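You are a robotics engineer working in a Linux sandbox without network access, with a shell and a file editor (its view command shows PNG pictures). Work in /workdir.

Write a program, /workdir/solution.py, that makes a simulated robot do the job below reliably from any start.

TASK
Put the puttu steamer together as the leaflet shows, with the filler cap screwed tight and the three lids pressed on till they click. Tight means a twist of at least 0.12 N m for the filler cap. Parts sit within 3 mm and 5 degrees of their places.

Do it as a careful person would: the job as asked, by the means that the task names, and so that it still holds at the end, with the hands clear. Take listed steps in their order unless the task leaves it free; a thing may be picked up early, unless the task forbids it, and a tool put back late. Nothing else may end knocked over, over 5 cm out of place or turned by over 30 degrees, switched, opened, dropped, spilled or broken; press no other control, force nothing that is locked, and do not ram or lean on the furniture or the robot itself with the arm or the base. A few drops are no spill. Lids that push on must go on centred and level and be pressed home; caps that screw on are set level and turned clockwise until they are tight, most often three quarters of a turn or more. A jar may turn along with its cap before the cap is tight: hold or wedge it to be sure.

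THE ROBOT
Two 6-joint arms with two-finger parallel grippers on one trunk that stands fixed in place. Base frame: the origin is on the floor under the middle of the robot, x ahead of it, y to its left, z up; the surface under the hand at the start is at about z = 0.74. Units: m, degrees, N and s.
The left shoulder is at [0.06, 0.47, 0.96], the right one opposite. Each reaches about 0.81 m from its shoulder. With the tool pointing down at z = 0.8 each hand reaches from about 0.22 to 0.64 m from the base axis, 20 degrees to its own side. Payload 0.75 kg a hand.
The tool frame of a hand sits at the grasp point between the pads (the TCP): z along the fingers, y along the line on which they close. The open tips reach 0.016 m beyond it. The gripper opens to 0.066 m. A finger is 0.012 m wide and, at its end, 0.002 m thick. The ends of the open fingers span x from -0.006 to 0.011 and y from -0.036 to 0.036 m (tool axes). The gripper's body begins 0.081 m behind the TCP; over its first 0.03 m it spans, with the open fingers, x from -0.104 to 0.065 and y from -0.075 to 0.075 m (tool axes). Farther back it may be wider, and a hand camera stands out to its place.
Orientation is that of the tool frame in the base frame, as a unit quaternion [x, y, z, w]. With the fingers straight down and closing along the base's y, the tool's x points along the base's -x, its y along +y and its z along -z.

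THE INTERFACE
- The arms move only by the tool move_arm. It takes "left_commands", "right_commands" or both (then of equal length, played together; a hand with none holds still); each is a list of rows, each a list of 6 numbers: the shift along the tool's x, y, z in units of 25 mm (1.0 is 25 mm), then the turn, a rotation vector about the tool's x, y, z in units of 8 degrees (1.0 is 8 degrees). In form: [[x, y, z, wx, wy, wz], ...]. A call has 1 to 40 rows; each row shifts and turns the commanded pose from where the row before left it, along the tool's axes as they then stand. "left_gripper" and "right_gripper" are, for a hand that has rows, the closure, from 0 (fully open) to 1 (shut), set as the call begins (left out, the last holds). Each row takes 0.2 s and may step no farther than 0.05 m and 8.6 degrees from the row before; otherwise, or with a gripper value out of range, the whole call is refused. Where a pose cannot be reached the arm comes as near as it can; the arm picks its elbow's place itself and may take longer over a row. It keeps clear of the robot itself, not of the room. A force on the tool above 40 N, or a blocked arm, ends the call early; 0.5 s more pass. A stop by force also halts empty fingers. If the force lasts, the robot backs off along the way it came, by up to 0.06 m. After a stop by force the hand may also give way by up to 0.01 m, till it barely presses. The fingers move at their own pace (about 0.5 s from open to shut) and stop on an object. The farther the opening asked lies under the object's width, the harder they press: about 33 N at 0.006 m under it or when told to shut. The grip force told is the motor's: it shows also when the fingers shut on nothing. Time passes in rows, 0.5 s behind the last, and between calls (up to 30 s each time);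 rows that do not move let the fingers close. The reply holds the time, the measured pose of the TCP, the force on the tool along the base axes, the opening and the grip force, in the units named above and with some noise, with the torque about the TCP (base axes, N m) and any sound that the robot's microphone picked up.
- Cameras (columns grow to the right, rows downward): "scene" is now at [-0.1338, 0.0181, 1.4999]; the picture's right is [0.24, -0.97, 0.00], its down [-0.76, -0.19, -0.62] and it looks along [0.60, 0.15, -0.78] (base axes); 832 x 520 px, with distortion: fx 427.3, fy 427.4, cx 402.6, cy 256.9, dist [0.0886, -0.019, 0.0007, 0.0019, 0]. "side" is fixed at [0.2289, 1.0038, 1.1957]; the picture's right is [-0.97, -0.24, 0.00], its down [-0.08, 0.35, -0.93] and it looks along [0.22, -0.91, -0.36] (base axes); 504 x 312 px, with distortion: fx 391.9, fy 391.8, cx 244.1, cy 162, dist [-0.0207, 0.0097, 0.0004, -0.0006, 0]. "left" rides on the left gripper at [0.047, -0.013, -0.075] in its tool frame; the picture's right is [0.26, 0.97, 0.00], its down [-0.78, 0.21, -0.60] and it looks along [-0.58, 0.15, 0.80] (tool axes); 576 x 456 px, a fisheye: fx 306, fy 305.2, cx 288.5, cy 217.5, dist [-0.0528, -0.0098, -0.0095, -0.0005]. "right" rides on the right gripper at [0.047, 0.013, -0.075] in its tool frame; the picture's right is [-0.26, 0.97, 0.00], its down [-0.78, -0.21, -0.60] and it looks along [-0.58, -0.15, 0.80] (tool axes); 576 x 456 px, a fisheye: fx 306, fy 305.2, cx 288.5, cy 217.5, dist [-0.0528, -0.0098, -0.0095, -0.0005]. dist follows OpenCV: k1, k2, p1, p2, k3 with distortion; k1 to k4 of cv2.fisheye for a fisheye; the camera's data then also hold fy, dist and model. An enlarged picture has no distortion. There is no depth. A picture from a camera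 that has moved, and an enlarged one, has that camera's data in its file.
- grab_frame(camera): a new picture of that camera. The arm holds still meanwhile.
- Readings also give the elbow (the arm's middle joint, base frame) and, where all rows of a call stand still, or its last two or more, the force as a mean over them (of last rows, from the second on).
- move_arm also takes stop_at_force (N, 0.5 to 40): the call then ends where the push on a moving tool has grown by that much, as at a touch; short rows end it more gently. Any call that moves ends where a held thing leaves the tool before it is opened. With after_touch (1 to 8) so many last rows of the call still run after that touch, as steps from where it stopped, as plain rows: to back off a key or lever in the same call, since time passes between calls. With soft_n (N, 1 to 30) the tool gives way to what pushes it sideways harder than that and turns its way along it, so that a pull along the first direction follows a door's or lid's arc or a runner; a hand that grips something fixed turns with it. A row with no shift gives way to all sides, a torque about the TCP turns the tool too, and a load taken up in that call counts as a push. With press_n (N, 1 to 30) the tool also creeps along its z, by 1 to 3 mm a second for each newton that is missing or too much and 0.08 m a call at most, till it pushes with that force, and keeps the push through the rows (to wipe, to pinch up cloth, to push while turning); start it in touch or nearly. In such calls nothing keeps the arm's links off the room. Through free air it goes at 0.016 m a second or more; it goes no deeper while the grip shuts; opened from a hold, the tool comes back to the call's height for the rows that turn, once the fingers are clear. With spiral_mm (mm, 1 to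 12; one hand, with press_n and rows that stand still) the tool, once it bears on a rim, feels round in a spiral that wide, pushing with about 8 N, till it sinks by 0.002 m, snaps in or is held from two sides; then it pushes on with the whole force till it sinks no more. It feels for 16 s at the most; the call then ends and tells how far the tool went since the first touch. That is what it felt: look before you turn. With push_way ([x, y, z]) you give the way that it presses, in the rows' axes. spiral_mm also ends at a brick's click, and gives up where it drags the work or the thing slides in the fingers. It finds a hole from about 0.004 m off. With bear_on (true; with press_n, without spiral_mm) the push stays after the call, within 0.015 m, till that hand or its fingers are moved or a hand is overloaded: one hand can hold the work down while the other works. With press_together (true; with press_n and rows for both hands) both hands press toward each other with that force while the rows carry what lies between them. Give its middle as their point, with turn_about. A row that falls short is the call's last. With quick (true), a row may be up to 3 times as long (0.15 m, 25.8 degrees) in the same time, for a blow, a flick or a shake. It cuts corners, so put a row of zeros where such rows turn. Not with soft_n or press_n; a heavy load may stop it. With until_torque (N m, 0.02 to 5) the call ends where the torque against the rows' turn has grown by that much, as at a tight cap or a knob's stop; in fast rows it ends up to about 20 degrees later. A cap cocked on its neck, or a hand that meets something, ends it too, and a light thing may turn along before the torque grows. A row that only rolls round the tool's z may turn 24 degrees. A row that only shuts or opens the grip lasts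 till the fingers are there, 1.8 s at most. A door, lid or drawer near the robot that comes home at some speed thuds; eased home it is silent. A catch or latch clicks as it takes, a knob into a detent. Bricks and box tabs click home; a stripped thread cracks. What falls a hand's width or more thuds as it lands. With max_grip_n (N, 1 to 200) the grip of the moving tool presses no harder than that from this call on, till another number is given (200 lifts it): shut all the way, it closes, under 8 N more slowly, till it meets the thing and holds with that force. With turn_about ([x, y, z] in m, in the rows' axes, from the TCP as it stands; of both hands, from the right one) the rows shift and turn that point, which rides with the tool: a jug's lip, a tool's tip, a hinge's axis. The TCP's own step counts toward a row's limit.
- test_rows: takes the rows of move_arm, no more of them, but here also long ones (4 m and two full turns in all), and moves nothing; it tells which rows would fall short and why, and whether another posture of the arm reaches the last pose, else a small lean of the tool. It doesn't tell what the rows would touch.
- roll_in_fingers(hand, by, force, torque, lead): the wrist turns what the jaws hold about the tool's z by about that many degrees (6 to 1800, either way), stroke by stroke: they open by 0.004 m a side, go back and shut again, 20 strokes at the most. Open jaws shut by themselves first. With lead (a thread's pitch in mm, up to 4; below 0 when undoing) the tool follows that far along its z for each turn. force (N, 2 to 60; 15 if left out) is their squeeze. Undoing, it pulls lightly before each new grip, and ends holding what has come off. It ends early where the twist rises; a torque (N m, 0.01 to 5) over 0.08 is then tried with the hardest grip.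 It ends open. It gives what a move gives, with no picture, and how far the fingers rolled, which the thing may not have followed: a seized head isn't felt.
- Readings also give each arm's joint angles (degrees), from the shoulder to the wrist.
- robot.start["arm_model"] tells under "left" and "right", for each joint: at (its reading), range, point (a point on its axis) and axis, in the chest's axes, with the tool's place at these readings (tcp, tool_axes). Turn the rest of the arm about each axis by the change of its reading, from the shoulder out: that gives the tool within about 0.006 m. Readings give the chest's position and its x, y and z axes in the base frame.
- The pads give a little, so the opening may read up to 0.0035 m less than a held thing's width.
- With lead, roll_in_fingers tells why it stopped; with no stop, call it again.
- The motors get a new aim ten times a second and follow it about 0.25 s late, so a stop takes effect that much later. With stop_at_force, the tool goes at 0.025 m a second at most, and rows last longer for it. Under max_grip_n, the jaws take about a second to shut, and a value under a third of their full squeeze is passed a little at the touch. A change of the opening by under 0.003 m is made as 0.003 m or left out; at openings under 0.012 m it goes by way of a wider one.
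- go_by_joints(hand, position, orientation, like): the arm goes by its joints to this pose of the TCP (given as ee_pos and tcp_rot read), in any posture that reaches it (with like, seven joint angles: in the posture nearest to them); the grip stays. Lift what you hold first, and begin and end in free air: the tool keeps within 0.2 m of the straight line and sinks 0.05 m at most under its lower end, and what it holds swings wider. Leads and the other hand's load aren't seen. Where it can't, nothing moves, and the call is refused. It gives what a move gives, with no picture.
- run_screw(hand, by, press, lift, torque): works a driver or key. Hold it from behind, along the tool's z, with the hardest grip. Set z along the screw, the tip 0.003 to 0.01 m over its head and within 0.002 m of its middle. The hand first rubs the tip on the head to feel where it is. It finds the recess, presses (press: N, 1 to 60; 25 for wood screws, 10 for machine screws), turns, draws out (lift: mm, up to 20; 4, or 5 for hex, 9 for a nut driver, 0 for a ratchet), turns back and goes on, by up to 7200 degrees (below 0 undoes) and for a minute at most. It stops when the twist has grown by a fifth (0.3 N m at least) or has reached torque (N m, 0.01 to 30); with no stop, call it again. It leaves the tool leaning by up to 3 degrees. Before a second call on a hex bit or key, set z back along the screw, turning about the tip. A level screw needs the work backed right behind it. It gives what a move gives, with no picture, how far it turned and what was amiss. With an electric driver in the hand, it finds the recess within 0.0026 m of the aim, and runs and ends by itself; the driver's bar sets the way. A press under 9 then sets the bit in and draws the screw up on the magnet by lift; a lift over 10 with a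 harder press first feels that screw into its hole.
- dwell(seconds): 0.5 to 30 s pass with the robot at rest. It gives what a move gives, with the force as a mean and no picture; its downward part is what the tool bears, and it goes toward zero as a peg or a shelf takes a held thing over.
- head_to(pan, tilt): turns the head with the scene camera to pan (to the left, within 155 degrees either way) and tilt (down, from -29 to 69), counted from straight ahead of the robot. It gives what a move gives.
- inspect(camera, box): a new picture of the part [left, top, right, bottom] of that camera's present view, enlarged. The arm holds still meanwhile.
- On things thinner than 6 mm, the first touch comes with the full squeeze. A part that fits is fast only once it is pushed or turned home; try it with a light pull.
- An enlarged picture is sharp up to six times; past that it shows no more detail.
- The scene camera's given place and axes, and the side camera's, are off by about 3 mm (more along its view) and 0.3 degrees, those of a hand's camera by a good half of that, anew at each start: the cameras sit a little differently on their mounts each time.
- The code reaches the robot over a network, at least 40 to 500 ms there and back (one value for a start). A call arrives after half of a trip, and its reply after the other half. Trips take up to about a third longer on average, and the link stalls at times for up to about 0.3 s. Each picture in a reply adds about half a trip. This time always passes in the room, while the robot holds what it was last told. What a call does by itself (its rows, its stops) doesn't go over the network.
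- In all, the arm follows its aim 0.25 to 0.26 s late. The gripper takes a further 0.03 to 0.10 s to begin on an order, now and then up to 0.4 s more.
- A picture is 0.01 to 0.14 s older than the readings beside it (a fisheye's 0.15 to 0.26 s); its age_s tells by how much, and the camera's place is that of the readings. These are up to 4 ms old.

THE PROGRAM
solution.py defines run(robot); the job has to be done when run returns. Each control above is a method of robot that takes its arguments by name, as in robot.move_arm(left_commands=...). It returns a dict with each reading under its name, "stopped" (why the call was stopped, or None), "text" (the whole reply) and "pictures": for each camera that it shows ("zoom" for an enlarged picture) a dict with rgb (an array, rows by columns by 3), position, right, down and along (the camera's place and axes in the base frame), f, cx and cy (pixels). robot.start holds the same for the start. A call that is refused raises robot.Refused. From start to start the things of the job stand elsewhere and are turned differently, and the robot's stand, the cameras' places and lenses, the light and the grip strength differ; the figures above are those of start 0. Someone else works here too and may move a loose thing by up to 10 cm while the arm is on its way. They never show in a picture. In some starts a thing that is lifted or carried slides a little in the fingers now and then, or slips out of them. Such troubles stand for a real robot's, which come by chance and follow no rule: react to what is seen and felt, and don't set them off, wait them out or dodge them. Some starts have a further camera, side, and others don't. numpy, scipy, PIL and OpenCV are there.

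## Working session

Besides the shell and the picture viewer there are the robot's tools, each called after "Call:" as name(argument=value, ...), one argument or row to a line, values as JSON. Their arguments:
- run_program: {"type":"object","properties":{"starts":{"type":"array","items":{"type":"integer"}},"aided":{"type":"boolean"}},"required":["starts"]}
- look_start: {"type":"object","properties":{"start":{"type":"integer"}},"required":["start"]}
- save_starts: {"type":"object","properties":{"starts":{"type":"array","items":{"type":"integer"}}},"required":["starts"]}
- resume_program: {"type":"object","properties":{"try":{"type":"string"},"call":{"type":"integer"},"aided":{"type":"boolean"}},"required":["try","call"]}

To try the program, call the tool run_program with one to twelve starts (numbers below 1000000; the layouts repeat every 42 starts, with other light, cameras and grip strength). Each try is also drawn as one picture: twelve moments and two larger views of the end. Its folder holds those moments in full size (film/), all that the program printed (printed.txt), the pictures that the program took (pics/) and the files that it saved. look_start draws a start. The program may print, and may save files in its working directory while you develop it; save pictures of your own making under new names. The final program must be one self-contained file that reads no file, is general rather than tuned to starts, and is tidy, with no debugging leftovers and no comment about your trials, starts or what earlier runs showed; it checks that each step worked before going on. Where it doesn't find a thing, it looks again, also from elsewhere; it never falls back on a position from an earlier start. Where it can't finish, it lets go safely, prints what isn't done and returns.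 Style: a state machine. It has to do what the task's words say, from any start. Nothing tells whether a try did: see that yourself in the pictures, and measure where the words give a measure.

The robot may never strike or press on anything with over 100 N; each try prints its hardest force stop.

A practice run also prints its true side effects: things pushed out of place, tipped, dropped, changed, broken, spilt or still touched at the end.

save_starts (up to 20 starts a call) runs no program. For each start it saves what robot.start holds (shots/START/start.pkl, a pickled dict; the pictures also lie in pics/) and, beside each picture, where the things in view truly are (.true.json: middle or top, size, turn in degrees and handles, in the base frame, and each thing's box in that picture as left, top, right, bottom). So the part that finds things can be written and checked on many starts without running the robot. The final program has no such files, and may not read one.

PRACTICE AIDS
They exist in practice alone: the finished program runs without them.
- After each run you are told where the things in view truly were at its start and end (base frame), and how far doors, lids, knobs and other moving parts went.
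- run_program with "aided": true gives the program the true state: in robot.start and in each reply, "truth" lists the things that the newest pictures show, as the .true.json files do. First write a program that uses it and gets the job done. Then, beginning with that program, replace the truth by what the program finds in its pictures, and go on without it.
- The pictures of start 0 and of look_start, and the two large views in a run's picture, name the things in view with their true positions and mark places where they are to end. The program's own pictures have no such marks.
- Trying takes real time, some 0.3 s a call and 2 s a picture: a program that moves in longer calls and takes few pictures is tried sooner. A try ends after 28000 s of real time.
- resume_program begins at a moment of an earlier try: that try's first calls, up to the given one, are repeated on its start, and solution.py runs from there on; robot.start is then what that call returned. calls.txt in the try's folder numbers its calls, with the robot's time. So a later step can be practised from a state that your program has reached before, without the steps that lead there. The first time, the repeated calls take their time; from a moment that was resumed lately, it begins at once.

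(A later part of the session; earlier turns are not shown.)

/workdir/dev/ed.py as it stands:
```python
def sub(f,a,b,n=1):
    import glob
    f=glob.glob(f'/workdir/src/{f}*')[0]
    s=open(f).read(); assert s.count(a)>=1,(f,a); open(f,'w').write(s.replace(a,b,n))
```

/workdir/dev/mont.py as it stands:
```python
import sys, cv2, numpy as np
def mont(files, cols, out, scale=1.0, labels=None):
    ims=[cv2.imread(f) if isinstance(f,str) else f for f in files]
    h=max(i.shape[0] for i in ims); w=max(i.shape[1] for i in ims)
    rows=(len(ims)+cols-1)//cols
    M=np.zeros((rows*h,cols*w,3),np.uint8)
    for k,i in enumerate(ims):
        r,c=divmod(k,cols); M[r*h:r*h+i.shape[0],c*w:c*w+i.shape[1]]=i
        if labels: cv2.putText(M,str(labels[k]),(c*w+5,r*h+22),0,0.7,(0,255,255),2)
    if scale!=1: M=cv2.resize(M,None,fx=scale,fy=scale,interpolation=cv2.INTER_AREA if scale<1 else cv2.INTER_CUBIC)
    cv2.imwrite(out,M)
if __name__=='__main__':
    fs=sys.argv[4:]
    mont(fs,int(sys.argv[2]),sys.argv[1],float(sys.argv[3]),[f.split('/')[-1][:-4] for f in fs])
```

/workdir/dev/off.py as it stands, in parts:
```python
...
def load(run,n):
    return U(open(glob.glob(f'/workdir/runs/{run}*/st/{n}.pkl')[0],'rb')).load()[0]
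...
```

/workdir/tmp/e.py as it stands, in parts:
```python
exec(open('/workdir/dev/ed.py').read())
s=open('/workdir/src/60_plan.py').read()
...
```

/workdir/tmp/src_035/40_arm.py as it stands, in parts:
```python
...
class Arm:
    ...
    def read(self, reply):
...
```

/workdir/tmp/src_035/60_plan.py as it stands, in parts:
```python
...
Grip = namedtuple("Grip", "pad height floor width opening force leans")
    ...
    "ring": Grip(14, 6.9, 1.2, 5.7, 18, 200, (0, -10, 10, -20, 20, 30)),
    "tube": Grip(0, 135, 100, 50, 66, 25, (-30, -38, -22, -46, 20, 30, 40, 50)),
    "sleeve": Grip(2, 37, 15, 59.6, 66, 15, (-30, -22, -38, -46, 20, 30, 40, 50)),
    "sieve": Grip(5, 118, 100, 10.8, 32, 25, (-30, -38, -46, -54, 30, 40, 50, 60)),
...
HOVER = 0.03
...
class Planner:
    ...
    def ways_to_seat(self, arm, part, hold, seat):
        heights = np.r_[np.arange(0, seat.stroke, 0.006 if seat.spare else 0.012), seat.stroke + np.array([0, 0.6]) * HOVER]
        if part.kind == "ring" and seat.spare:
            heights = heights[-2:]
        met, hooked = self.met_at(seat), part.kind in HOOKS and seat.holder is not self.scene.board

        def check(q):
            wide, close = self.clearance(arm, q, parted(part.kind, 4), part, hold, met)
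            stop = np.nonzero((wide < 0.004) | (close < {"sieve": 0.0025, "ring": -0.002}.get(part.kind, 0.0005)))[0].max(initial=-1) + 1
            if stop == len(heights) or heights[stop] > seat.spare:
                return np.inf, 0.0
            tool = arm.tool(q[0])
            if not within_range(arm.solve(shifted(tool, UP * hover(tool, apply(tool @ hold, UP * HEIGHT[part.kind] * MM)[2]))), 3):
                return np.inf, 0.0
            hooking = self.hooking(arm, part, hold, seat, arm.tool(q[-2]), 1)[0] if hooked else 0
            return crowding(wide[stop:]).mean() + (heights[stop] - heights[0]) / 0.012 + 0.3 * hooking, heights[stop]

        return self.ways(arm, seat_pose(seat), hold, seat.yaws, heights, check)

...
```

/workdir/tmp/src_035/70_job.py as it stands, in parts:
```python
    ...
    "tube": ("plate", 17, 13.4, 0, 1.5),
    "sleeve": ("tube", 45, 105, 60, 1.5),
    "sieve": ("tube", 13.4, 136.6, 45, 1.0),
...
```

View /workdir/tmp/m.png

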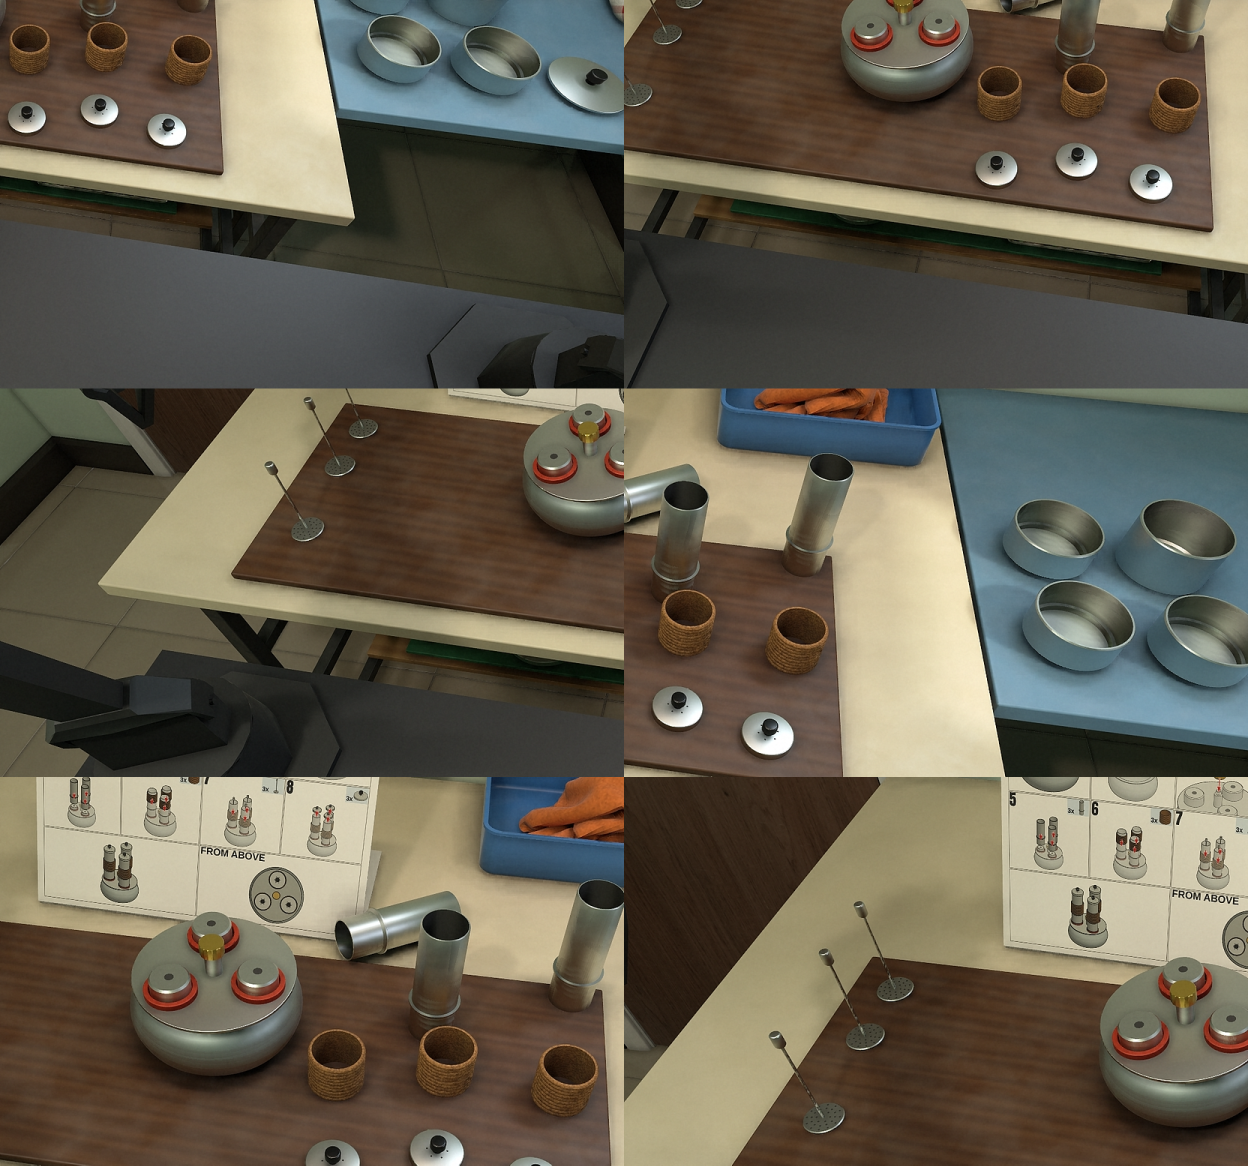

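```bash
cd /workdir; ls shots/3 shots/3/pics; python3 - <<'E'
import json,glob
for f in glob.glob('shots/3/pics/*scene.true.json'):
    for t in json.load(open(f)) if isinstance(json.load(open(f)),list) else json.load(open(f)).values(): print(t)
E
ls -d runs/*_start45 runs/*_start3 2>/dev/null; ls runs/*_start45/pics | head -40 | tr '\n' ' '
```

```text
shots/3:
pics
start.pkl

shots/3/pics:
000_left.json
000_left.png
000_left.true.json
000_right.json
000_right.png
000_right.true.json
000_scene.json
000_scene.png
000_scene.true.json
000_side.json
000_side.png
000_side.true.json
0.0
[{'name': 'puttu pot', 'centre': [0.478, 0.18, 0.794], 'size': [0.188, 0.188, 0.085], 'yaw': 91.0, 'tilt': 0, 'foot_top_z': [0.752, 0.837], 'box': [344, 151, 407, 211]}, {'name': 'nozzle plate', 'centre': [0.5, 0.399, 0.774], 'size': [0.174, 0.174, 0.045], 'yaw': -74.0, 'tilt': 0, 'foot_top_z': [0.752, 0.797], 'box': [281, 155, 338, 199]}, {'name': 'sealing ring', 'centre': [0.303, 0.464, 0.755], 'size': [0.056, 0.056, 0.007], 'yaw': -7.0, 'tilt': 0, 'foot_top_z': [0.752, 0.759], 'box': [258, 217, 279, 234]}, {'name': 'puttu tube', 'centre': [0.675, 0.01, 0.81], 'size': [0.056, 0.056, 0.15], 'yaw': 17.0, 'tilt': 45, 'foot_top_z': [0.734, 0.886], 'box': [429, 111, 450, 164]}, {'name': 'coir sleeve', 'centre': [0.445, 0.02, 0.777], 'size': [0.06, 0.06, 0.05], 'yaw': 91.0, 'tilt': 0, 'foot_top_z': [0.752, 0.802], 'box': [417, 188, 438, 214]}, {'name': 'stemmed sieve', 'centre': [0.515, 0.555, 0.814], 'size': [0.042, 0.042, 0.124], 'yaw': 74.0, 'tilt': 0, 'foot_top_z': [0.752, 0.876], 'box': [245, 136, 272, 174]}, {'name': 'sealing ring', 'centre': [0.327, 0.379, 0.755], 'size': [0.056, 0.056, 0.007], 'yaw': 91.0, 'tilt': 0, 'foot_top_z': [0.752, 0.759], 'box': [290, 214, 310, 231]}, {'name': 'puttu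 tube', 'centre': [0.556, -0.074, 0.827], 'size': [0.056, 0.056, 0.15], 'yaw': 91.0, 'tilt': 0, 'foot_top_z': [0.752, 0.902], 'box': [451, 137, 472, 189]}, {'name': 'coir sleeve', 'centre': [0.446, -0.075, 0.777], 'size': [0.06, 0.06, 0.05], 'yaw': 91.0, 'tilt': 0, 'foot_top_z': [0.752, 0.802], 'box': [447, 192, 471, 218]}, {'name': 'stemmed sieve', 'centre': [0.316, 0.58, 0.814], 'size': [0.042, 0.042, 0.124], 'yaw': -72.0, 'tilt': 0, 'foot_top_z': [0.752, 0.876], 'box': [205, 187, 240, 224]}, {'name': 'sealing ring', 'centre': [0.298, 0.182, 0.755], 'size': [0.056, 0.056, 0.007], 'yaw': -96.0, 'tilt': 0, 'foot_top_z': [0.752, 0.759], 'box': [354, 231, 374, 249]}, {'name': 'puttu tube', 'centre': [0.543, -0.228, 0.827], 'size': [0.056, 0.056, 0.15], 'yaw': -164.0, 'tilt': 0, 'foot_top_z': [0.752, 0.902], 'box': [500, 148, 534, 197]}, {'name': 'coir sleeve', 'centre': [0.427, -0.208, 0.777], 'size': [0.06, 0.06, 0.05], 'yaw': -107.0, 'tilt': 0, 'foot_top_z': [0.752, 0.802], 'box': [492, 202, 519, 228]}, {'name': 'stemmed sieve', 'centre': [0.388, 0.554, 0.814], 'size': [0.042, 0.042, 0.124], 'yaw': 91.0, 'tilt': 0, 'foot_top_z': [0.752, 0.876], 'box': [227, 168, 257, 205]}, {'name': 'filler cap', 'centre': [0.356, 0.175, 0.759], 'size': [0.026, 0.025, 0.014], 'yaw': 97.0, 'tilt': 0, 'foot_top_z': [0.752, 0.766], 'box': [366, 218, 375, 228]}, {'name': 'tube lid', 'centre': [0.338, 0.1, 0.765], 'size': [0.057, 0.057, 0.026], 'yaw': 87.0, 'tilt': 0, 'foot_top_z': [0.752, 0.777], 'box': [385, 223, 404, 241]}]
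runs/007_start3
runs/032_start45
000_left.json 000_left.png 000_right.json 000_right.png 000_scene.json 000_scene.png 000_side.json 000_side.png 
```

```bash
cd /workdir; ls runs/007_start3/pics runs/032_start45 | tr '\n' ' '; cat runs/032_start45/printed.txt; python3 dev/mont.py tmp/m.png 2 1.3 shots/3/pics/000_side.png shots/3/pics/000_left.png shots/3/pics/000_scene.png shots/3/pics/000_right.png
```

```text
runs/007_start3/pics: 000_left.json 000_left.png 000_right.json 000_right.png 000_scene.json 000_scene.png 000_side.json 000_side.png 009_scene.json 009_scene.png 010_zoom.json 010_zoom.png 011_zoom.json 011_zoom.png 012_zoom.json 012_zoom.png 013_zoom.json 013_zoom.png 014_zoom.json 014_zoom.png 015_zoom.json 015_zoom.png 040_left.json 040_left.png 065_left.json 065_left.png 088_left.json 088_left.png 111_left.json 111_left.png 134_right.json 134_right.png 154_right.json 154_right.png  runs/032_start45: pics cat: runs/032_start45/printed.txt: No such file or directory
```

View /workdir/tmp/m.png

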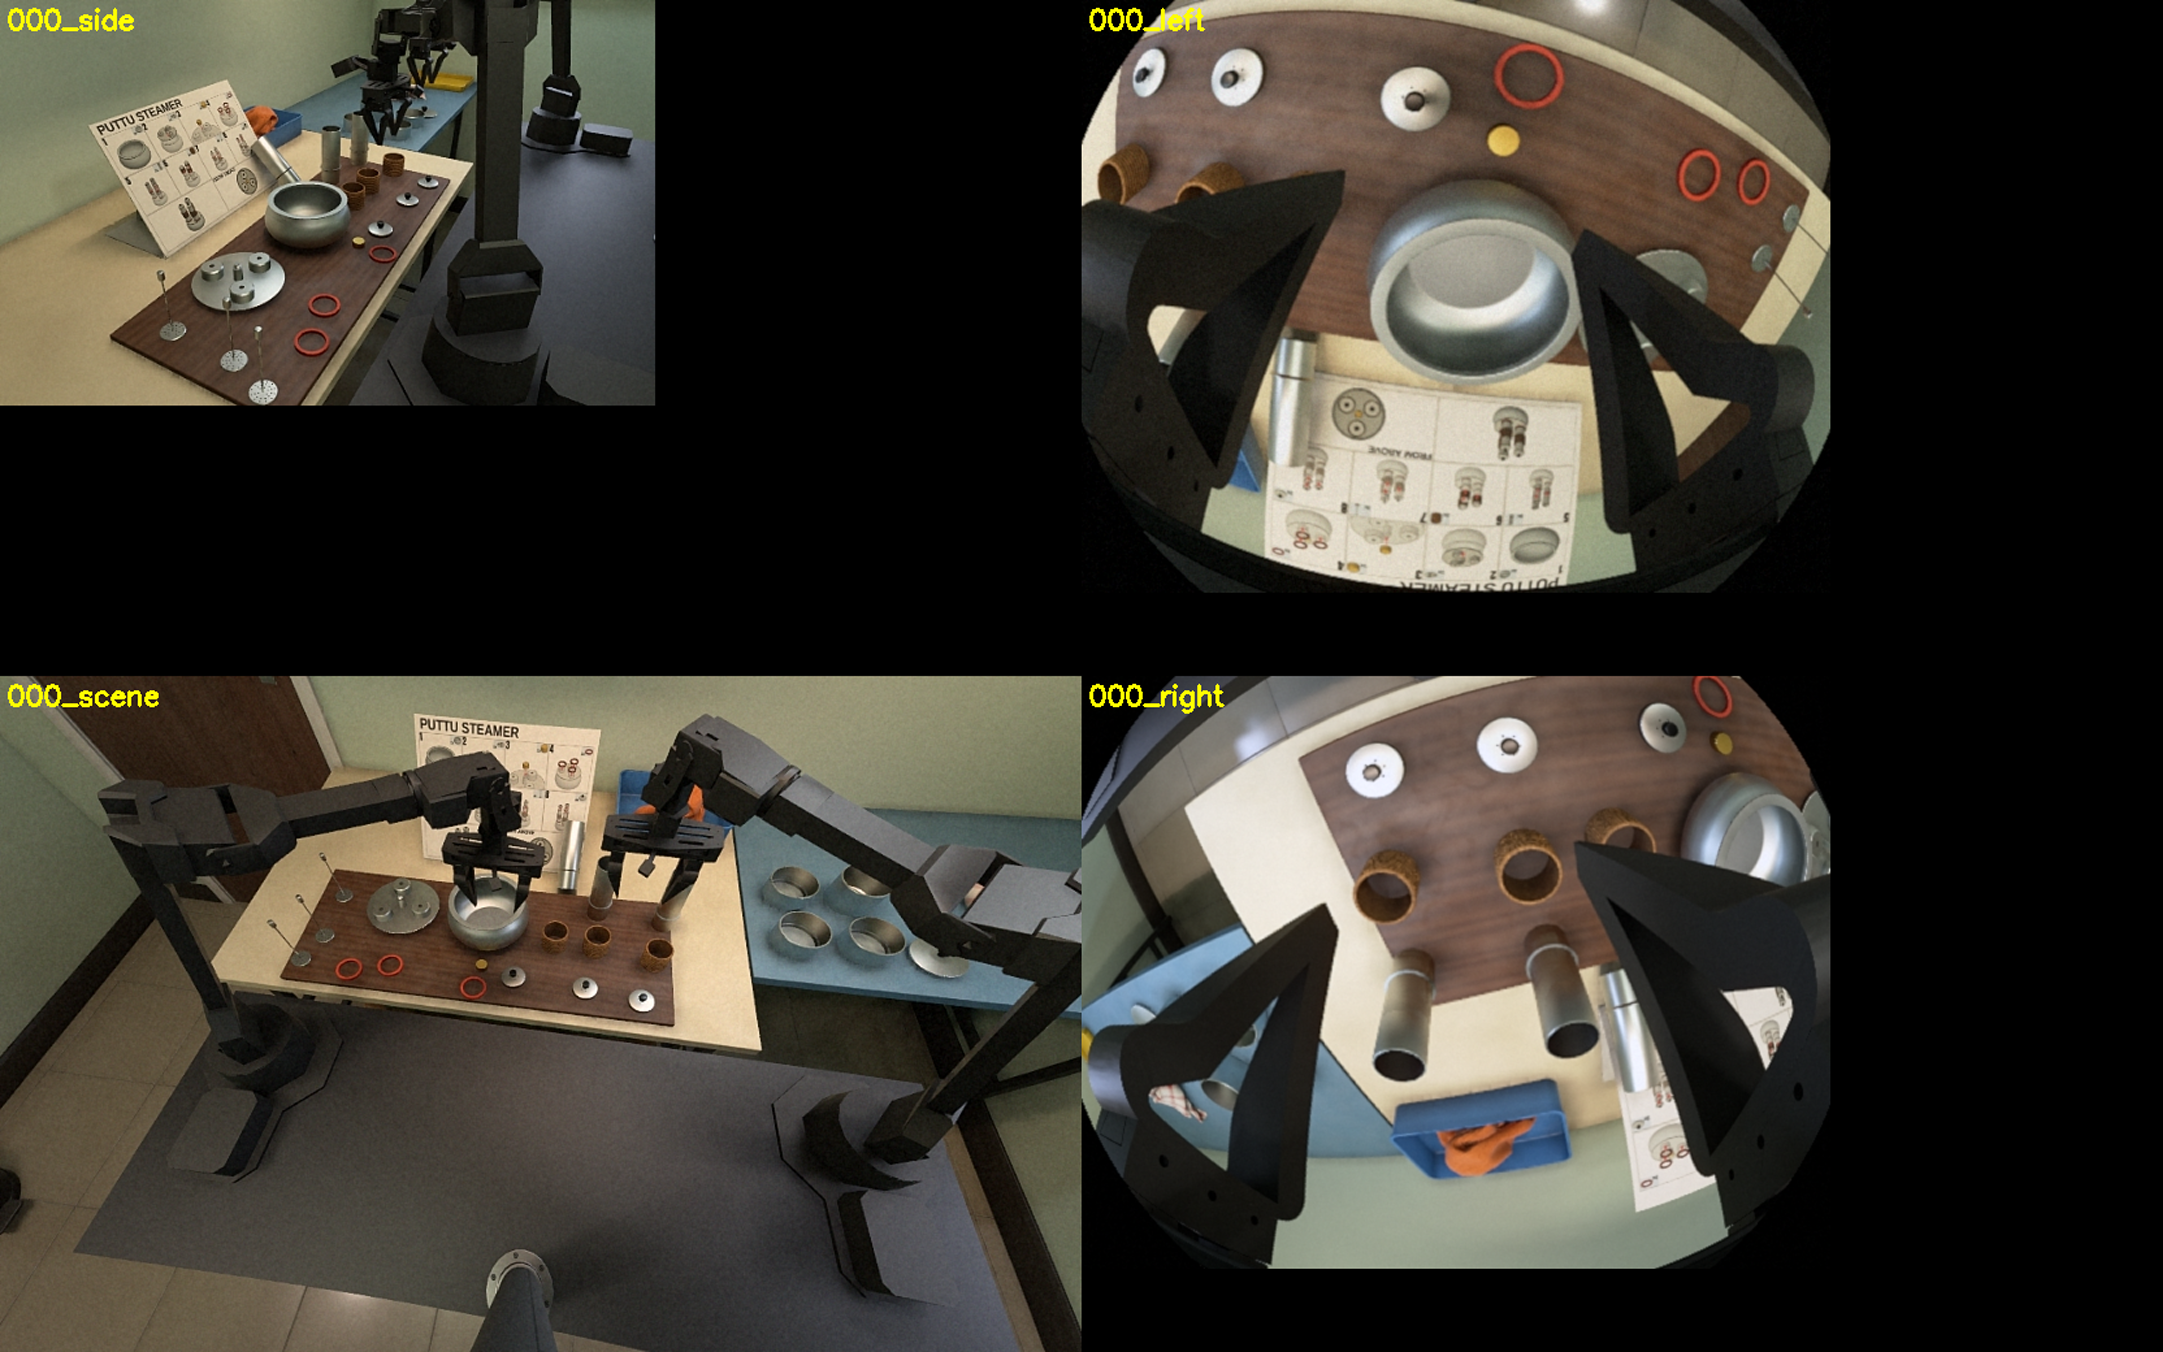

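```bash
cd /workdir; awk '$1>=417' runs/035_start93/log.txt | grep -v "followed\|fallen\|settle\| pose " | cut -c1-190 | head -64
```

```text
 417  978.1 look True 0 0.87/834 tube 0.97/75 | 0.96/1351 tube 0.98/174 u 2.2 low:pot 0.59/69
 417  978.1 look True 0 0.87/859 sleeve 0.91/22 tube 0.96/75 | 0.96/1663 sleeve 0.96/272 tube 0.95/208 u 2.0 low:pot 0.56/77
 417  978.1 CHECK sleeve [ 0.16 -1.02  0.14] 0.3961
 417  978.1 state choose [('sleeve', 2)] left cpu 136 wall 2024
 417  978.1 TROUBLE no way to bring a sleeve to its place
 417  978.1 state make_room [('sleeve', 2)] left cpu 138 wall 2028
 417  978.1 state approach [('sleeve', 2)] left cpu 139 wall 2030
 420  991.8 look True 0 0.73/407 sieve 0.84/95 u 3.1 low:sleeve 0.25/99
 420  991.8 TROUBLE something has been moved
 420  991.8 state recover [('sleeve', 2)] left cpu 140 wall 2043
 422  996.7 state review [('sleeve', 2)] left cpu 140 wall 2046
 425 1002.1 look True 0 0.95/1391 plate 0.97/97 u 1.1 low:
 432 1002.1 look True 0 0.97/939 sleeve 0.96/128 u 1.4 low:
 432 1002.1 state resume [('sleeve', 2)] left cpu 142 wall 2069
 432 1002.1 state choose [('sleeve', 2)] left cpu 142 wall 2069
 432 1002.1 TROUBLE no way to bring a sleeve to its place
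 432 1002.1 state make_room [('sleeve', 2)] left cpu 143 wall 2070
 432 1002.1 state approach [('sleeve', 2)] left cpu 143 wall 2070
 435 1015.3 look True 0 0.71/423 sieve 0.84/90 u 1.9 low:sleeve 0.24/101
 435 1015.3 look True 1 0.71/425 sieve 0.84/92 u 1.9 low:sleeve 0.24/101
 435 1015.3 look True 3 0.72/423 sieve 0.90/90 u 1.9 low:sleeve 0.24/101
 435 1015.3 state grasp [('sleeve', 2)] left cpu 144 wall 2080
 437 1021.9 grasp sieve 0.0099 [ 0.26  0.78  0.46  0.08 -0.22 -0.09]
 438 1024.6 state carry [('sleeve', 2)] left cpu 144 wall 2093
 438 1024.6 way 0.3486 [  -3.58   32.14   93.55   -4.97   24.85 -163.12] 0.0
 440 1029.9 state align [('sleeve', 2)] left cpu 144 wall 2100
 442 1029.9 look True 0 0.66/371 sieve 0.92/55 | 0.96/586 sieve 1.00/123 u 2.0 low:
 442 1029.9 look True 1 0.66/371 sieve 0.92/55 | 0.96/586 sieve 1.00/123 u 2.0 low:
 442 1029.9 look True 3 0.66/371 sieve 0.92/55 | 0.96/586 sieve 1.00/123 u 1.9 low:
 442 1029.9 seen [ 0.1   0.12 21.29] 0.2761 [ 0.57  0.23 -0.47 -0.02  0.18 -0.  ]
 443 1035.7 state lower [('sleeve', 2)] left cpu 146 wall 2111
 444 1038.2 lower -2.0 [ 0.29 -0.41  0.03] [ 2.4 -0.5 -0.9]
 444 1038.2 state release [('sleeve', 2)] left cpu 146 wall 2116
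 446 1042.2 state choose [('sleeve', 2)] left cpu 146 wall 2120
 446 1042.2 state review [('sleeve', 2)] left cpu 146 wall 2120
 449 1047.6 look True 0 0.95/1390 plate 0.97/97 u 1.2 low:
 456 1047.6 look True 0 0.97/953 sleeve 0.96/128 u 1.2 low:
 456 1047.6 state resume [('sleeve', 2)] left cpu 149 wall 2143
 456 1047.6 state choose [('sleeve', 2)] left cpu 149 wall 2143
 456 1047.6 TROUBLE no way to bring a sleeve to its place
 456 1047.6 state make_room [('sleeve', 2)] left cpu 150 wall 2144
 456 1047.6 state approach [('sleeve', 2)] left cpu 150 wall 2145
 459 1060.1 look False 0 0.52/194 sieve 0.90/95 u 1.5 low:sleeve 0.16/99
 459 1060.1 look False 1 0.52/194 sieve 0.89/95 u 1.3 low:sleeve 0.16/99
 459 1060.1 look False 3 0.52/193 sieve 0.90/94 u 1.0 low:sleeve 0.16/99
 459 1060.1 TROUBLE the sieve is not where it was
 459 1060.1 state recover [('sleeve', 2)] left cpu 151 wall 2153
 461 1065.1 state review [('sleeve', 2)] left cpu 151 wall 2158
 464 1069.5 look True 0 0.96/1390 plate 0.97/97 u 0.9 low:
 471 1069.5 look True 0 0.96/693 sieve 0.93/170 u 1.0 low:
 471 1069.5 state resume [('sleeve', 2)] left cpu 153 wall 2180
 471 1069.5 state choose [('sleeve', 2)] left cpu 153 wall 2180
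 471 1069.5 TROUBLE no way to bring a sleeve to its place
 471 1069.5 state make_room [('sleeve', 2)] left cpu 154 wall 2182
 471 1069.5 state approach [('sleeve', 2)] left cpu 155 wall 2183
 474 1082.1 look False 0 0.50/209 sieve 0.84/94 u 0.8 low:sleeve 0.20/115
 474 1082.1 look False 1 0.50/209 sieve 0.84/94 u 0.9 low:sleeve 0.20/115
 474 1082.1 look False 3 0.51/211 sieve 0.86/96 u 0.9 low:sleeve 0.20/115
 474 1082.1 TROUBLE the sieve is not where it was
 474 1082.1 state recover [('sleeve', 2)] left cpu 155 wall 2191
 476 1087.2 state review [('sleeve', 2)] left cpu 155 wall 2195
 479 1091.8 look True 0 0.96/1392 plate 0.97/97 u 0.7 low:
 486 1091.8 look True 0 0.97/721 sieve 0.96/170 u 0.7 low:
 486 1091.8 state resume [('sleeve', 2)] left cpu 157 wall 2216
```

```bash
cd /workdir; grep -B14 -A3 "TROUBLE" runs/035_start91/log.txt | grep -v " pose " | cut -c1-210 | head -48; echo; grep -B12 -A3 "TROUBLE" runs/035_start85/log.txt | cut -c1-210
```

```text
 154  281.1 followed 0.07 True [-29.37  55.6   37.59  -7.45  83.68 146.68] [ 0.03  0.12 -0.13 -0.16  0.02  0.4 ] [ 0.   -1.13 -4.81  0.04  5.94 -0.3 ] [ 0.   -0.13 -0.92  0.01  1.04 -0.05] [ 0.03 -2.2  -0.85 -0
 155  282.5 state check [('ring', 0)] left cpu 23 wall 591
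 157  282.5 look True 0 0.88/891 plate 0.90/494 | 0.89/1155 plate 0.88/788 u 4.1 low:
 157  282.5 look True 0 0.89/1008 ring 0.94/116 plate 0.89/494 | 0.89/1297 ring 0.91/141 plate 0.88/788 u 1.6 low:
 157  282.5 CHECK ring [-0.01 -0.83 -0.88] 0.8143
 157  282.5 state choose [('ring', 1)] left cpu 25 wall 597
 157  282.5 plans [(1.5, 'left', array([0.34, 0.57, 0.75]), 0)]
 157  282.5 state approach [('ring', 1)] left cpu 25 wall 597
 159  291.7 followed 0.28 True [ 25.13  20.5  121.64  -4.61  36.79   4.62] [-0.07 -0.05 -0.01 -0.03 -0.02 -0.19] [  54.61  -35.     84.1     2.51  -46.86 -141.66] [ 0.    1.67  0.55 -0.   -2.21  0.  ] [-0.07 -0
 160  291.7 look True 0 0.94/171 ring 0.94/171 u 2.7 low:
 160  291.7 state grasp [('ring', 1)] left cpu 26 wall 610
 161  295.1 followed 0.045 True [ 25.5   27.19 122.44  -4.59  29.35   5.  ] [-0.1   0.07 -0.11 -0.27  0.26  0.33] [ 0.3   6.64  0.79 -0.02 -7.46  0.19] [ 0.    0.74  0.04  0.   -0.78 -0.  ] [-0.1  -0.03 -0.05 -
 162  296.4 grasp ring 0.0 [ 0.72  0.45  1.66  0.07 -0.42 -0.48]
 162  296.4 TROUBLE the fingers closed to 0 mm on the ring
 162  296.4 state recover [('ring', 1)] left cpu 26 wall 617
 164  300.2 followed 0.07 True [ 25.51  17.17 120.99  -4.3   40.4    4.59] [ 0.12 -0.02 -0.01  0.12  0.02  0.11] [-0.   -9.73 -1.57 -0.1  11.28  0.12] [ 0.   -0.87 -0.24 -0.01  1.1   0.01] [ 0.13 -1.21 -0.73 -0
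 164  300.2 state review [('ring', 1)] left cpu 26 wall 622
--
 194  359.8 state check [('ring', 1)] left cpu 36 wall 752
 196  359.8 look True 0 0.89/1125 plate 0.90/395 | 0.89/1150 plate 0.90/709 u 6.9 low:
 196  359.8 look True 0 0.89/1276 ring 0.85/149 plate 0.90/396 | 0.90/1362 ring 0.93/205 plate 0.90/711 u 2.4 low:
 196  359.8 CHECK ring [-0.65 -0.   -0.53] 0.1861
 196  359.8 state choose [('ring', 2)] left cpu 38 wall 756
 196  359.8 plans [(1.7, 'left', array([0.34, 0.26, 0.75]), 0)]
 196  359.8 state approach [('ring', 2)] left cpu 39 wall 757
 198  368.3 followed 0.28 True [ -40.01   25.44  113.7    -4.62   39.81 -150.44] [ 0.01 -0.06  0.01  0.06 -0.05 -0.15] [  -3.36  -26.25   69.16   -2.88  -41.9  -175.62] [-0.15  0.16  2.62 -0.13 -2.73 -8.29] [-0
 199  368.3 look True 0 0.94/172 ring 0.94/172 u 2.4 low:
 199  368.3 state grasp [('ring', 2)] left cpu 40 wall 766
 200  371.8 followed 0.045 True [ -40.33   31.45  113.97   -4.6    33.54 -150.76] [-0.15  0.05 -0.1  -0.2   0.01  0.35] [-0.31  5.95  0.28  0.09 -6.32 -0.47] [ 0.    0.66  0.04  0.   -0.69 -0.  ] [-0.07 -0.09 -
 201  373.1 grasp ring 0.0053 [ 0.63  0.24  0.74 -0.05 -0.23  0.23]
 202  375.4 state recover [('ring', 2)] left cpu 40 wall 775
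 205  380.6 followed 0.07 True [ -40.17   18.91  110.84   -4.33   49.17 -151.35] [ 0.13 -0.34  0.01 -0.1   0.15 -0.04] [ 0.   -7.87 -2.5  -0.05 10.36  0.08] [ 0.   -0.69 -0.32 -0.    1.01  0.01] [ 0.21 -1.68 -0
 205  380.6 state review [('ring', 2)] left cpu 40 wall 780

 185  369.6 followed 0.05 True [-41.18  61.71  37.99  12.81  35.18 162.71] [-0.02 -0.38  0.27  0.22 -0.23 -0.09] [ 0.   -1.88 -2.25 -1.54  4.    1.83] [ 0.   -0.2  -0.32 -0.18  0.51  0.21] [ 0.09 -2.99 -0.39  0
 185  369.6 state carry [('tube', 0)] left cpu 32 wall 744
 185  369.6 way 1.2106 [-32.74  24.53  88.89  21.57  22.07 152.63] 0.0
 186  372.8 followed 0.18 True [-36.95  39.89  50.11  10.88  44.82 165.19] [-0.07  0.17 -0.3  -0.26 -0.13  0.16] [  4.21 -22.2   12.39  -1.71   9.41   2.4 ] [ 0.41 -2.17  1.21 -0.17  0.92  0.23] [ 0.19 -2.2  -0
 187  375.9 followed 0.18 True [-32.74  22.4   85.52  17.45  27.25 157.16] [-0.11 -0.02 -0.16 -0.13  0.28  0.26] [  4.14 -17.33  35.1    6.31 -17.7   -7.88] [ 0.11 -0.47  0.95  0.17 -0.48 -0.21] [ 0.12 -1.91 -0
 187  375.9 state align [('tube', 0)] left cpu 32 wall 754
 189  375.9 look True 0 0.86/878 tube 0.91/105 plate 0.80/342 | 0.93/1328 tube 0.95/144 plate 0.86/440 u 6.5 low:
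 189  375.9 seen [-2.76  1.97 31.47] 0.8559 [-0.13  1.1  -3.22 -0.34 -0.4  -0.39]
 190  380.0 followed 0.03 True [-32.87  23.42  87.43  21.35  23.64 153.4 ] [-0.11 -0.21  0.27  0.24 -0.3  -0.2 ] [-0.25  1.    1.75  3.77 -3.33 -3.5 ] [-0.04  0.17  0.29  0.67 -0.55 -0.62] [-0.19 -0.61  0.33  0
 190  380.0 state enter [('tube', 0)] left cpu 33 wall 765
 191  382.4 enter 13.4 [ 2.17 -0.23 13.86] [-4.4  2.2 -0.7]
 192  384.7 enter 13.4 [ 3.42 -1.16 13.96] [ 2.7 -1.2 -0.1]
 192  384.7 TROUBLE the tube doesn't go in
 192  384.7 state recover [('tube', 0)] left cpu 33 wall 777
 194  388.3 followed 0.07 True [-32.68  23.1   85.01  19.5   26.51 155.  ] [ 0.09 -0.32  0.28 -0.08 -0.33  0.06] [-0.   -1.19 -1.99 -2.47  2.96  2.73] [ 0.   -0.29 -0.51 -0.58  0.75  0.65] [ 0.16 -2.23 -0.36 -0
 194  388.3 state carry [('tube', 0)] left cpu 33 wall 785
```

```bash
cd /workdir; cat dev/dry.py; python3 - <<'E'
import glob,re,collections
c=collections.defaultdict(list)
for f in glob.glob('runs/035_*/log.txt'):
    st=None;lean=None
    for l in open(f):
        w=l.split()
        if len(w)<4: continue
        if w[2]=='state': st=w[4].strip("[(',")
        if w[2]=='way': c[st].append(round(float(w[-1])*1000))
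for k,v in c.items(): print(k,sorted(collections.Counter(v).items()))
E
```

```text
# planning-only dry run on the true layouts
exec(open('/workdir/dev/off.py').read())
import json
NAME={'puttu pot':'pot','nozzle plate':'plate','sealing ring':'ring','puttu tube':'tube','coir sleeve':'sleeve','stemmed sieve':'sieve','filler cap':'cap','tube lid':'lid'}
def truth(s):
    T={}
    for f in glob.glob(f'/workdir/shots/{s%42}/pics/000_*.true.json'):
        for t in json.load(open(f))['things']:
            if t['name'] in NAME: T[(t['name'],tuple(t['centre']))]=(NAME[t['name']],np.array(t['centre']))
    return list(T.values())
class Fake:
    Refused=RuntimeError
    def __init__(s,st): s.start=st
def note(*a): pass
def dry(s,verbose=False):
    job=Job(Fake(pickle.load(open(f'/workdir/shots/{s}/start.pkl','rb')))); sc=job.scene; sc.board.put(None,pose(UP*.752),spread(0,0))
    for kind,c in truth(s):
        p=[p for p in sc.missing if p.kind==kind][0]; sc.stand(p,c); sc.missing.remove(p); sc.parts.append(p)
    lid=sc.all('lid')[0].pos if sc.all('lid') else np.array([.33,.02,0])
    for k,p in enumerate([p for p in sc.missing if p.kind=='lid']):
        sc.stand(p,(lid[0]-.01,lid[1]-.11*(k+1)-.06*(s%42==18))); sc.missing.remove(p); sc.parts.append(p)
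    job.board_area=cv2.convexHull(np.array([p.pos[:2] for p in sc.parts],np.float32))
    for arm in sc.arms:
        arm.sure=True
        def follow(path,speed=0,free=True,room=None,arm=arm): arm.q=np.array(path[-1]).reshape(-1,6)[-1]; arm.travelled=getattr(arm,'travelled',0)+1
        arm.follow=follow; job.park(arm)
    out=[]; t0=time.time()
    try:
      while job.todo:
        try: job.choose()
        except Trouble as e:
            if not e.remedy or e.remedy()!=job.approach: raise
            out.append('ROOM')
        arm,part=job.arm,job.part; take=job.way
        for o in sc.arms:
            if o is not arm: job.park(o)
        arm.gap=GRIPS[part.kind].opening*MM; job.travel(arm,take.q[-1])
        arm.q=take.q[0]; part.put(arm,part.T,STANDING); arm.load=part; arm.gap=GRIPS[part.kind].width*MM; job.rise(HOVER)
        job.carry(); put=job.way; arm.q=arm.solve(job.tool_over_seat(put.short)); back=job.seat.stroke+.6*HOVER-put.short
        part.put(job.seat.holder,seat_pose(job.seat)@pose(rot=spin(2,put.yaw)),STANDING); arm.load=None
        if part.kind=='plate' and job.pot_too_far()>.006:
            pot=job.seat.holder; far=job.pot_too_far(); d=unit((arm.shoulder-pot.pos)*(1,1,0))*max(min(far,.04),far-.012); pot.put(sc.board,shifted(pot.T,d),STANDING); arm.q=arm.solve(shifted(arm.T,d))
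        arm.gap=min(OPEN,arm.gap+.01); job.rise(max(back,HOVER))
        if job.mounting: job.fitted[job.step]=part
        out.append(f"{part.kind[:2]}{'' if job.mounting else 'R'}{angle_between(take.hold[:3,2],-UP)*np.sign(take.hold[0,2]):.0f}"+(f"/{take.cost:.0f}/{put.cost:.0f}" if max(take.cost,put.cost)>1.5 else '')+(f"_{put.short*1000:.0f}" if put.short else ''))
        if len(out)>35: raise Trouble('loop')
    except Trouble as e: out.append(f'!!! {job.step} {e}')
    print(s,'%.0fs'%(time.time()-t0),' '.join(out),flush=True); return job
if __name__=='__main__':
    for s in sys.argv[1:]: dry(int(s))
plate [(0, 12)]
cap [(0, 12)]
ring [(20, 37)]
tube [(0, 63)]
sleeve [(0, 45), (18, 2), (24, 2), (36, 1), (54, 2)]
sieve [(18, 11), (24, 19)]
lid [(0, 36)]
```

```bash
cd /workdir; python3 - <<'E'
exec(open('dev/ed.py').read())
sub('60','"tube": Grip(0, 135, 100,','"tube": Grip(0, 126, 100,')
sub('60','"sleeve": Grip(2, 37, 15,','"sleeve": Grip(2, 28, 12,')
sub('60','seat.stroke + np.array([0, 0.6]) * HOVER]','seat.stroke + np.array([0, 0.9]) * HOVER]')
sub('70','"sleeve": ("tube", 45, 105, 60, 1.5)','"sleeve": ("tube", 45, 105, 66, 1.5)')
E
(OMP_NUM_THREADS=1 python3 dev/dry.py $(seq 0 2 39) > tmp/dryA.txt 2>&1 &) ; OMP_NUM_THREADS=1 timeout 570 python3 dev/dry.py $(seq 1 2 39) > tmp/dryB.txt 2>&1; sort -n tmp/dryA.txt tmp/dryB.txt | sed 's/pl[^ ]* //; s/ca[^ ]* //; s/ri[^ ]* //g; s/ li.*$//' | cut -c1-200; grep -c '!!!' tmp/dry[AB].txt; grep '!!!' tmp/dry[AB].txt | sed 's/ .*!!!/ /'
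```

```text
                           ~~~^^^^^^^^
                           ~~~^^^^^^^^
                       ~~~~~~~~^^^^^
                       ~~~~~~~~^^^^^
              ^^^^^^^^^^^^^^^^^^^^^^^^^^^^^^^^^^^^^^^^^^^^^^^^^^^^^^^^^^^^^^^^^^^^^^^^^^^^^^^^^
              ^^^^^^^^^^^^^^^^^^^^^^^^^^^^^^^^^^^^^^^^^^^^^^^^^^^^^^^^^^^^^^^^^^^^^^^^^^^^^^^^^
              o:3]).as_quat().tolist(),
              o:3]).as_quat().tolist(),
            ~~~~~~~^^^^^^^^^^^^^^^^^^^^^
            ~~~~~~~^^^^^^^^^^^^^^^^^^^^^
    arm.follow=follow; job.park(arm)
    arm.follow=follow; job.park(arm)
    arm.take_over()
    arm.take_over()
    for s in sys.argv[1:]: dry(int(s))
    for s in sys.argv[1:]: dry(int(s))
    re= getattr(self.robot, control)(**arguments)
    re= getattr(self.robot, control)(**arguments)
    self.hand=self.name, position=T[:3, 3].tolist(),
    self.hand=self.name, position=T[:3, 3].tolist(),
    self.fly(arm, arm.solve(tool_pose(arm, 25, 0.27, 1.07, 0, 60)))
    self.fly(arm, arm.solve(tool_pose(arm, 25, 0.27, 1.07, 0, 60)))
    ~~~~~~~~^^^^^^^^^^^^^^^^^^^^^^^^^^^^^^^^^^^^^^^^^^^^^^^^^^^^^^^
    ~~~~~~~~^^^^^^^^^^^^^^^^^^^^^^^^^^^^^^^^^^^^^^^^^^^^^^^^^^^^^^^
    ~~~~~~~~~^^^^^^^^^^^^^^^^^^^^^^^^^^^^^^^^^^^^^^^^^^^^^^^^^^^^^^^^^^^^
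    ~~~~~~~~~^^^^^^^^^^^^^^^^^^^^^^^^^^^^^^^^^^^^^^^^^^^^^^^^^^^^^^^^^^^^
    ~~~~~~~~~~~~~^^
    ~~~~~~~~~~~~~^^
  File "/workdir/dev/dry.py",
  File "/workdir/dev/dry.py",
  File "/workdir/dev/dry.py",
  File "/workdir/dev/dry.py",
  File "/workdir/src/40_arm.py",
  File "/workdir/src/40_arm.py",
  File "/workdir/src/40_arm.py",
  File "/workdir/src/40_arm.py",
  File "/workdir/src/70_job.py",
  File "/workdir/src/70_job.py",
  File "/workdir/src/70_job.py",
  File "/workdir/src/70_job.py",
Att'Fake' object has no att'go_by_joints'
Att'Fake' object has no att'go_by_joints'
Traceback (most recent last):
Traceback (most recent last):
tmp/dryA.txt:0
tmp/dryB.txt:0
```

```bash
cd /workdir; sed -i 's/        arm.sure=True$/        arm.sure=True; arm.take_over=lambda:None/; s/job.rise(HOVER)$/job.rise(HOVER); job.mind_load=lambda:None/' dev/dry.py
(OMP_NUM_THREADS=1 python3 dev/dry.py $(seq 0 2 39) > tmp/dryA.txt 2>&1 &) ; OMP_NUM_THREADS=1 timeout 570 python3 dev/dry.py $(seq 1 2 39) > tmp/dryB.txt 2>&1; sleep 5; sort -n tmp/dryA.txt tmp/dryB.txt | sed 's/ pl[^ ]*//; s/ ca[^ ]*//; s/ ri[^ ]*//g; s/ si.*$//' | cut -c1-200; grep '!!!' tmp/dry[AB].txt | sed 's/ .*!!!/ /'
```

```text
0 39s tu46 tuR30 tu30 tuR30 tu30 sl22/1/4_30 sl38/0/2 slR30 sl30
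1 39s tu46/2/1 tuR38 tu30 tuR30 tu30 sl-30/2/3_6 sl22 slR30 sl30
2 39s tu38 tuR46/0/2 tu30 tuR46/1/2 tu30 sl30/0/3_12 sl30/0/2 sl-40/0/2
3 29s tu-50/1/2 tuR30 tu30 ROOM slR30 ROOM slR30 ROOM slR30 ROOM slR30 ROOM slR30 ROOM slR30 ROOM slR30 ROOM slR30 ROOM slR30 ROOM slR30 ROOM slR30 ROOM slR30 ROOM slR30 ROOM slR30 !!! ('tube', 2) loo
4 33s tuR30 tu30 tu38/3/1 tuR30 tu30 sl30/1/3_12 sl22 slR30 sl30
5 55s tuR38/3/1 tu30 tuR30 tu30 tuR30 tu30 slR22 sl30/0/6_48 slR30 sl30/0/3 slR30 sl30
6 29s tu38 tu-50/1/2 tuR30 tu30 sl22/0/5_30 sl30/0/2 slR30 sl30
7 37s tu46/2/1 tuR30 tu30 tuR30 tu30 sl22/1/4_30 sl30/0/2 slR30 sl30
8 28s tu38 tu46 tuR30 tu30 sl22/0/5_30 sl30/0/2 slR30 sl30
9 37s tu38 tuR30 tu30 tuR30 tu30 sl22/0/4_30 sl22 slR30 sl30
10 55s tuR30 tu30 tuR30 tu30 tuR30 tu30 slR22 sl30/1/6_48 slR30 sl30/1/3_12 slR30 sl30
11 32s tu38 tuR38/2/1 tu30 tuR30 tu30 sl22/0/4_30 sl38/0/2 slR30 sl30
12 31s tu30 tuR30 tu30 tuR30 tu30 sl22/1/3_30 sl22 slR30 sl30
13 29s tu30 tuR-50/6/2 tu30 tuR30 tu30 sl22/0/4_30 sl30/0/2 slR30 sl30
14 48s tu46 tuR46 tu30 tuR30 tu30 sl30/1/3 sl30/3/2 slR30 sl30
15 28s tu38 tuR30 tu30 tuR30 tu30 sl22/0/4_30 sl46/1/2 slR30 sl30
16 31s tu38 tuR30 tu30 tuR30 tu30 sl30/2/3_12 sl22 slR30 sl30
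17 42s tu-50/0/2 tuR30 tu30 tuR46 tu30 slR22 sl30/1/5_48 slR30 sl30/1/2 slR30 sl30
18 33s tuR30 tu30 tuR38/2/1 tu30 tuR30 tu30 sl30/1/6_48 sl-40/0/2 slR30 sl30
19 36s tu38 tu46 tuR30 tu30 sl22/1/4_30 sl30/0/2 slR30 sl30
20 56s ROOM slR30 ca-0 ROOM liR20/4/0 tu38 tuR30 tu30 tuR30 tu30 sl30/0/3 sl38/0/2 slR30 sl30
21 40s tuR38 tu30 tuR38 tu30 tuR30 tu38 sl22/0/5_30 slR30 sl30/0/3_12 slR30 sl30
22 33s tu30 tuR46/4/1 tu30 tuR30 tu30 sl22/0/4_30 sl30/0/2 slR30 sl30
23 32s tu38 tuR-50/4/1 tu30 tuR30 tu30 sl22/1/4_30 sl30/0/2 slR30 sl30
24 32s tu38 tu46 tuR30 tu30 sl22/1/4_30 sl30/0/2 slR30 sl30
25 34s tu38 tuR38 tu30 tuR30 tu30 sl22/1/4_30 sl38/1/2 slR30 sl30
26 30s tu38 tu-50/2/2 tuR30 tu30 sl22/0/4_30 sl30/1/2 slR30 sl30
27 51s tuR30 tu30 tuR30 tu30 tuR30 tu30 slR22 sl30/1/6_48 slR30 sl30/1/3_12 slR30 sl30
28 28s tu30 tu38 tuR30 tu30 sl22 sl30 sl-50/2/3
29 36s tu46 tuR38 tu30 tuR30 tu30 sl22/1/4_30 sl30/0/2 slR30 sl30
tmp/dryB.txt:3  ('tube', 2) loop
```

```bash
cd /workdir; OMP_NUM_THREADS=1 timeout 400 python3 dev/dry.py 31 33 35 37 39 >> tmp/dryB.txt 2>&1; sort -n tmp/dryA.txt tmp/dryB.txt | awk '$1>=30' | sed 's/ pl[^ ]*//; s/ ca[^ ]*//; s/ ri[^ ]*//g' | cut -c1-220; grep '!!!' tmp/dry[AB].txt | sed 's/ .*!!!/ /'; pgrep -f dry.py
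```

```text
30 48s tuR30 tu30 tuR30 tu30 tuR30 tu30 sl30/2/6_48 sl38/0/2 slR30 sl30 si38/0/2_24 si38/0/3_24 si30/0/2_24 li20 li20 liR20 li20
31 35s tu38 tu-50/2/2 tuR30 tu30 sl22/1/4_30 sl30/0/2 slR30 sl30 si30/0/3_24 si30/0/2_24 si30/0/2_24 li20 li30 liR20 li20
32 69s tuR30/2/0 tu30 tuR30 tu30 tuR46 tu30 slR22 sl30/0/6_48 slR30 sl30/0/3_12 slR30 sl30 si38/0/3_24 si38/0/2_24 si30/0/2_24 li30 li30 liR20 li20
33 73s tuR30/2/0 tu30 tuR30 tu30 tuR38 tu30 sl30/1/5_48 slR22 sl30/0/4_12 slR30 sl30 si46/1/2_24 si38/0/3_24 si30/0/2_24 li30 liR20 li30 liR20 li20
34 46s ca-0 tu38 tuR38 tu30 tuR30 tu30 sl30/3/2 sl30 slR30 sl30 si30/0/2_24 si30/0/2_24 si30/0/2_24 li20 li20 li-50/2/2
35 33s tu38 tuR30 tu30 tuR30 tu30 sl22/1/4_30 sl38 slR30 sl30 si30/0/2_24 si30/0/2_24 si30/0/2_24 li20 li20 li40
36 61s tu-50 tuR30 tu30 tuR30 tu30 slR30 sl30/0/5_48 slR30 sl30/0/3_12 slR30 sl30 si38/0/3_24 si38/0/2_24 si30/0/2_24 liR20 li30 liR20 li20 liR20 li20
37 33s tuR30 tu30 tuR46 tu30 tuR30 tu30 sl30/3/3_12 sl30/1/2 slR30 sl30 si30/0/3_24 si30/0/2_24 si30/0/2_24 li20 li20 li40
38 31s tu38 tu46/1/2 tuR30 tu30 sl30/0/2 sl30 slR30 sl30 si30/0/2_24 si30/0/3_24 si30/0/2_24 li20 li20 li30
39 42s tuR46/3/2 tu30 tuR38/2/0 tu30 tuR30 tu30 sl30/1/6_48 slR30 sl30/1/3_12 slR30 sl46/2/2 si38/0/3_24 si38/0/2_24 si30/0/2_24 li30 li40 liR20 li20
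tmp/dryB.txt:3  ('tube', 2) loop
```

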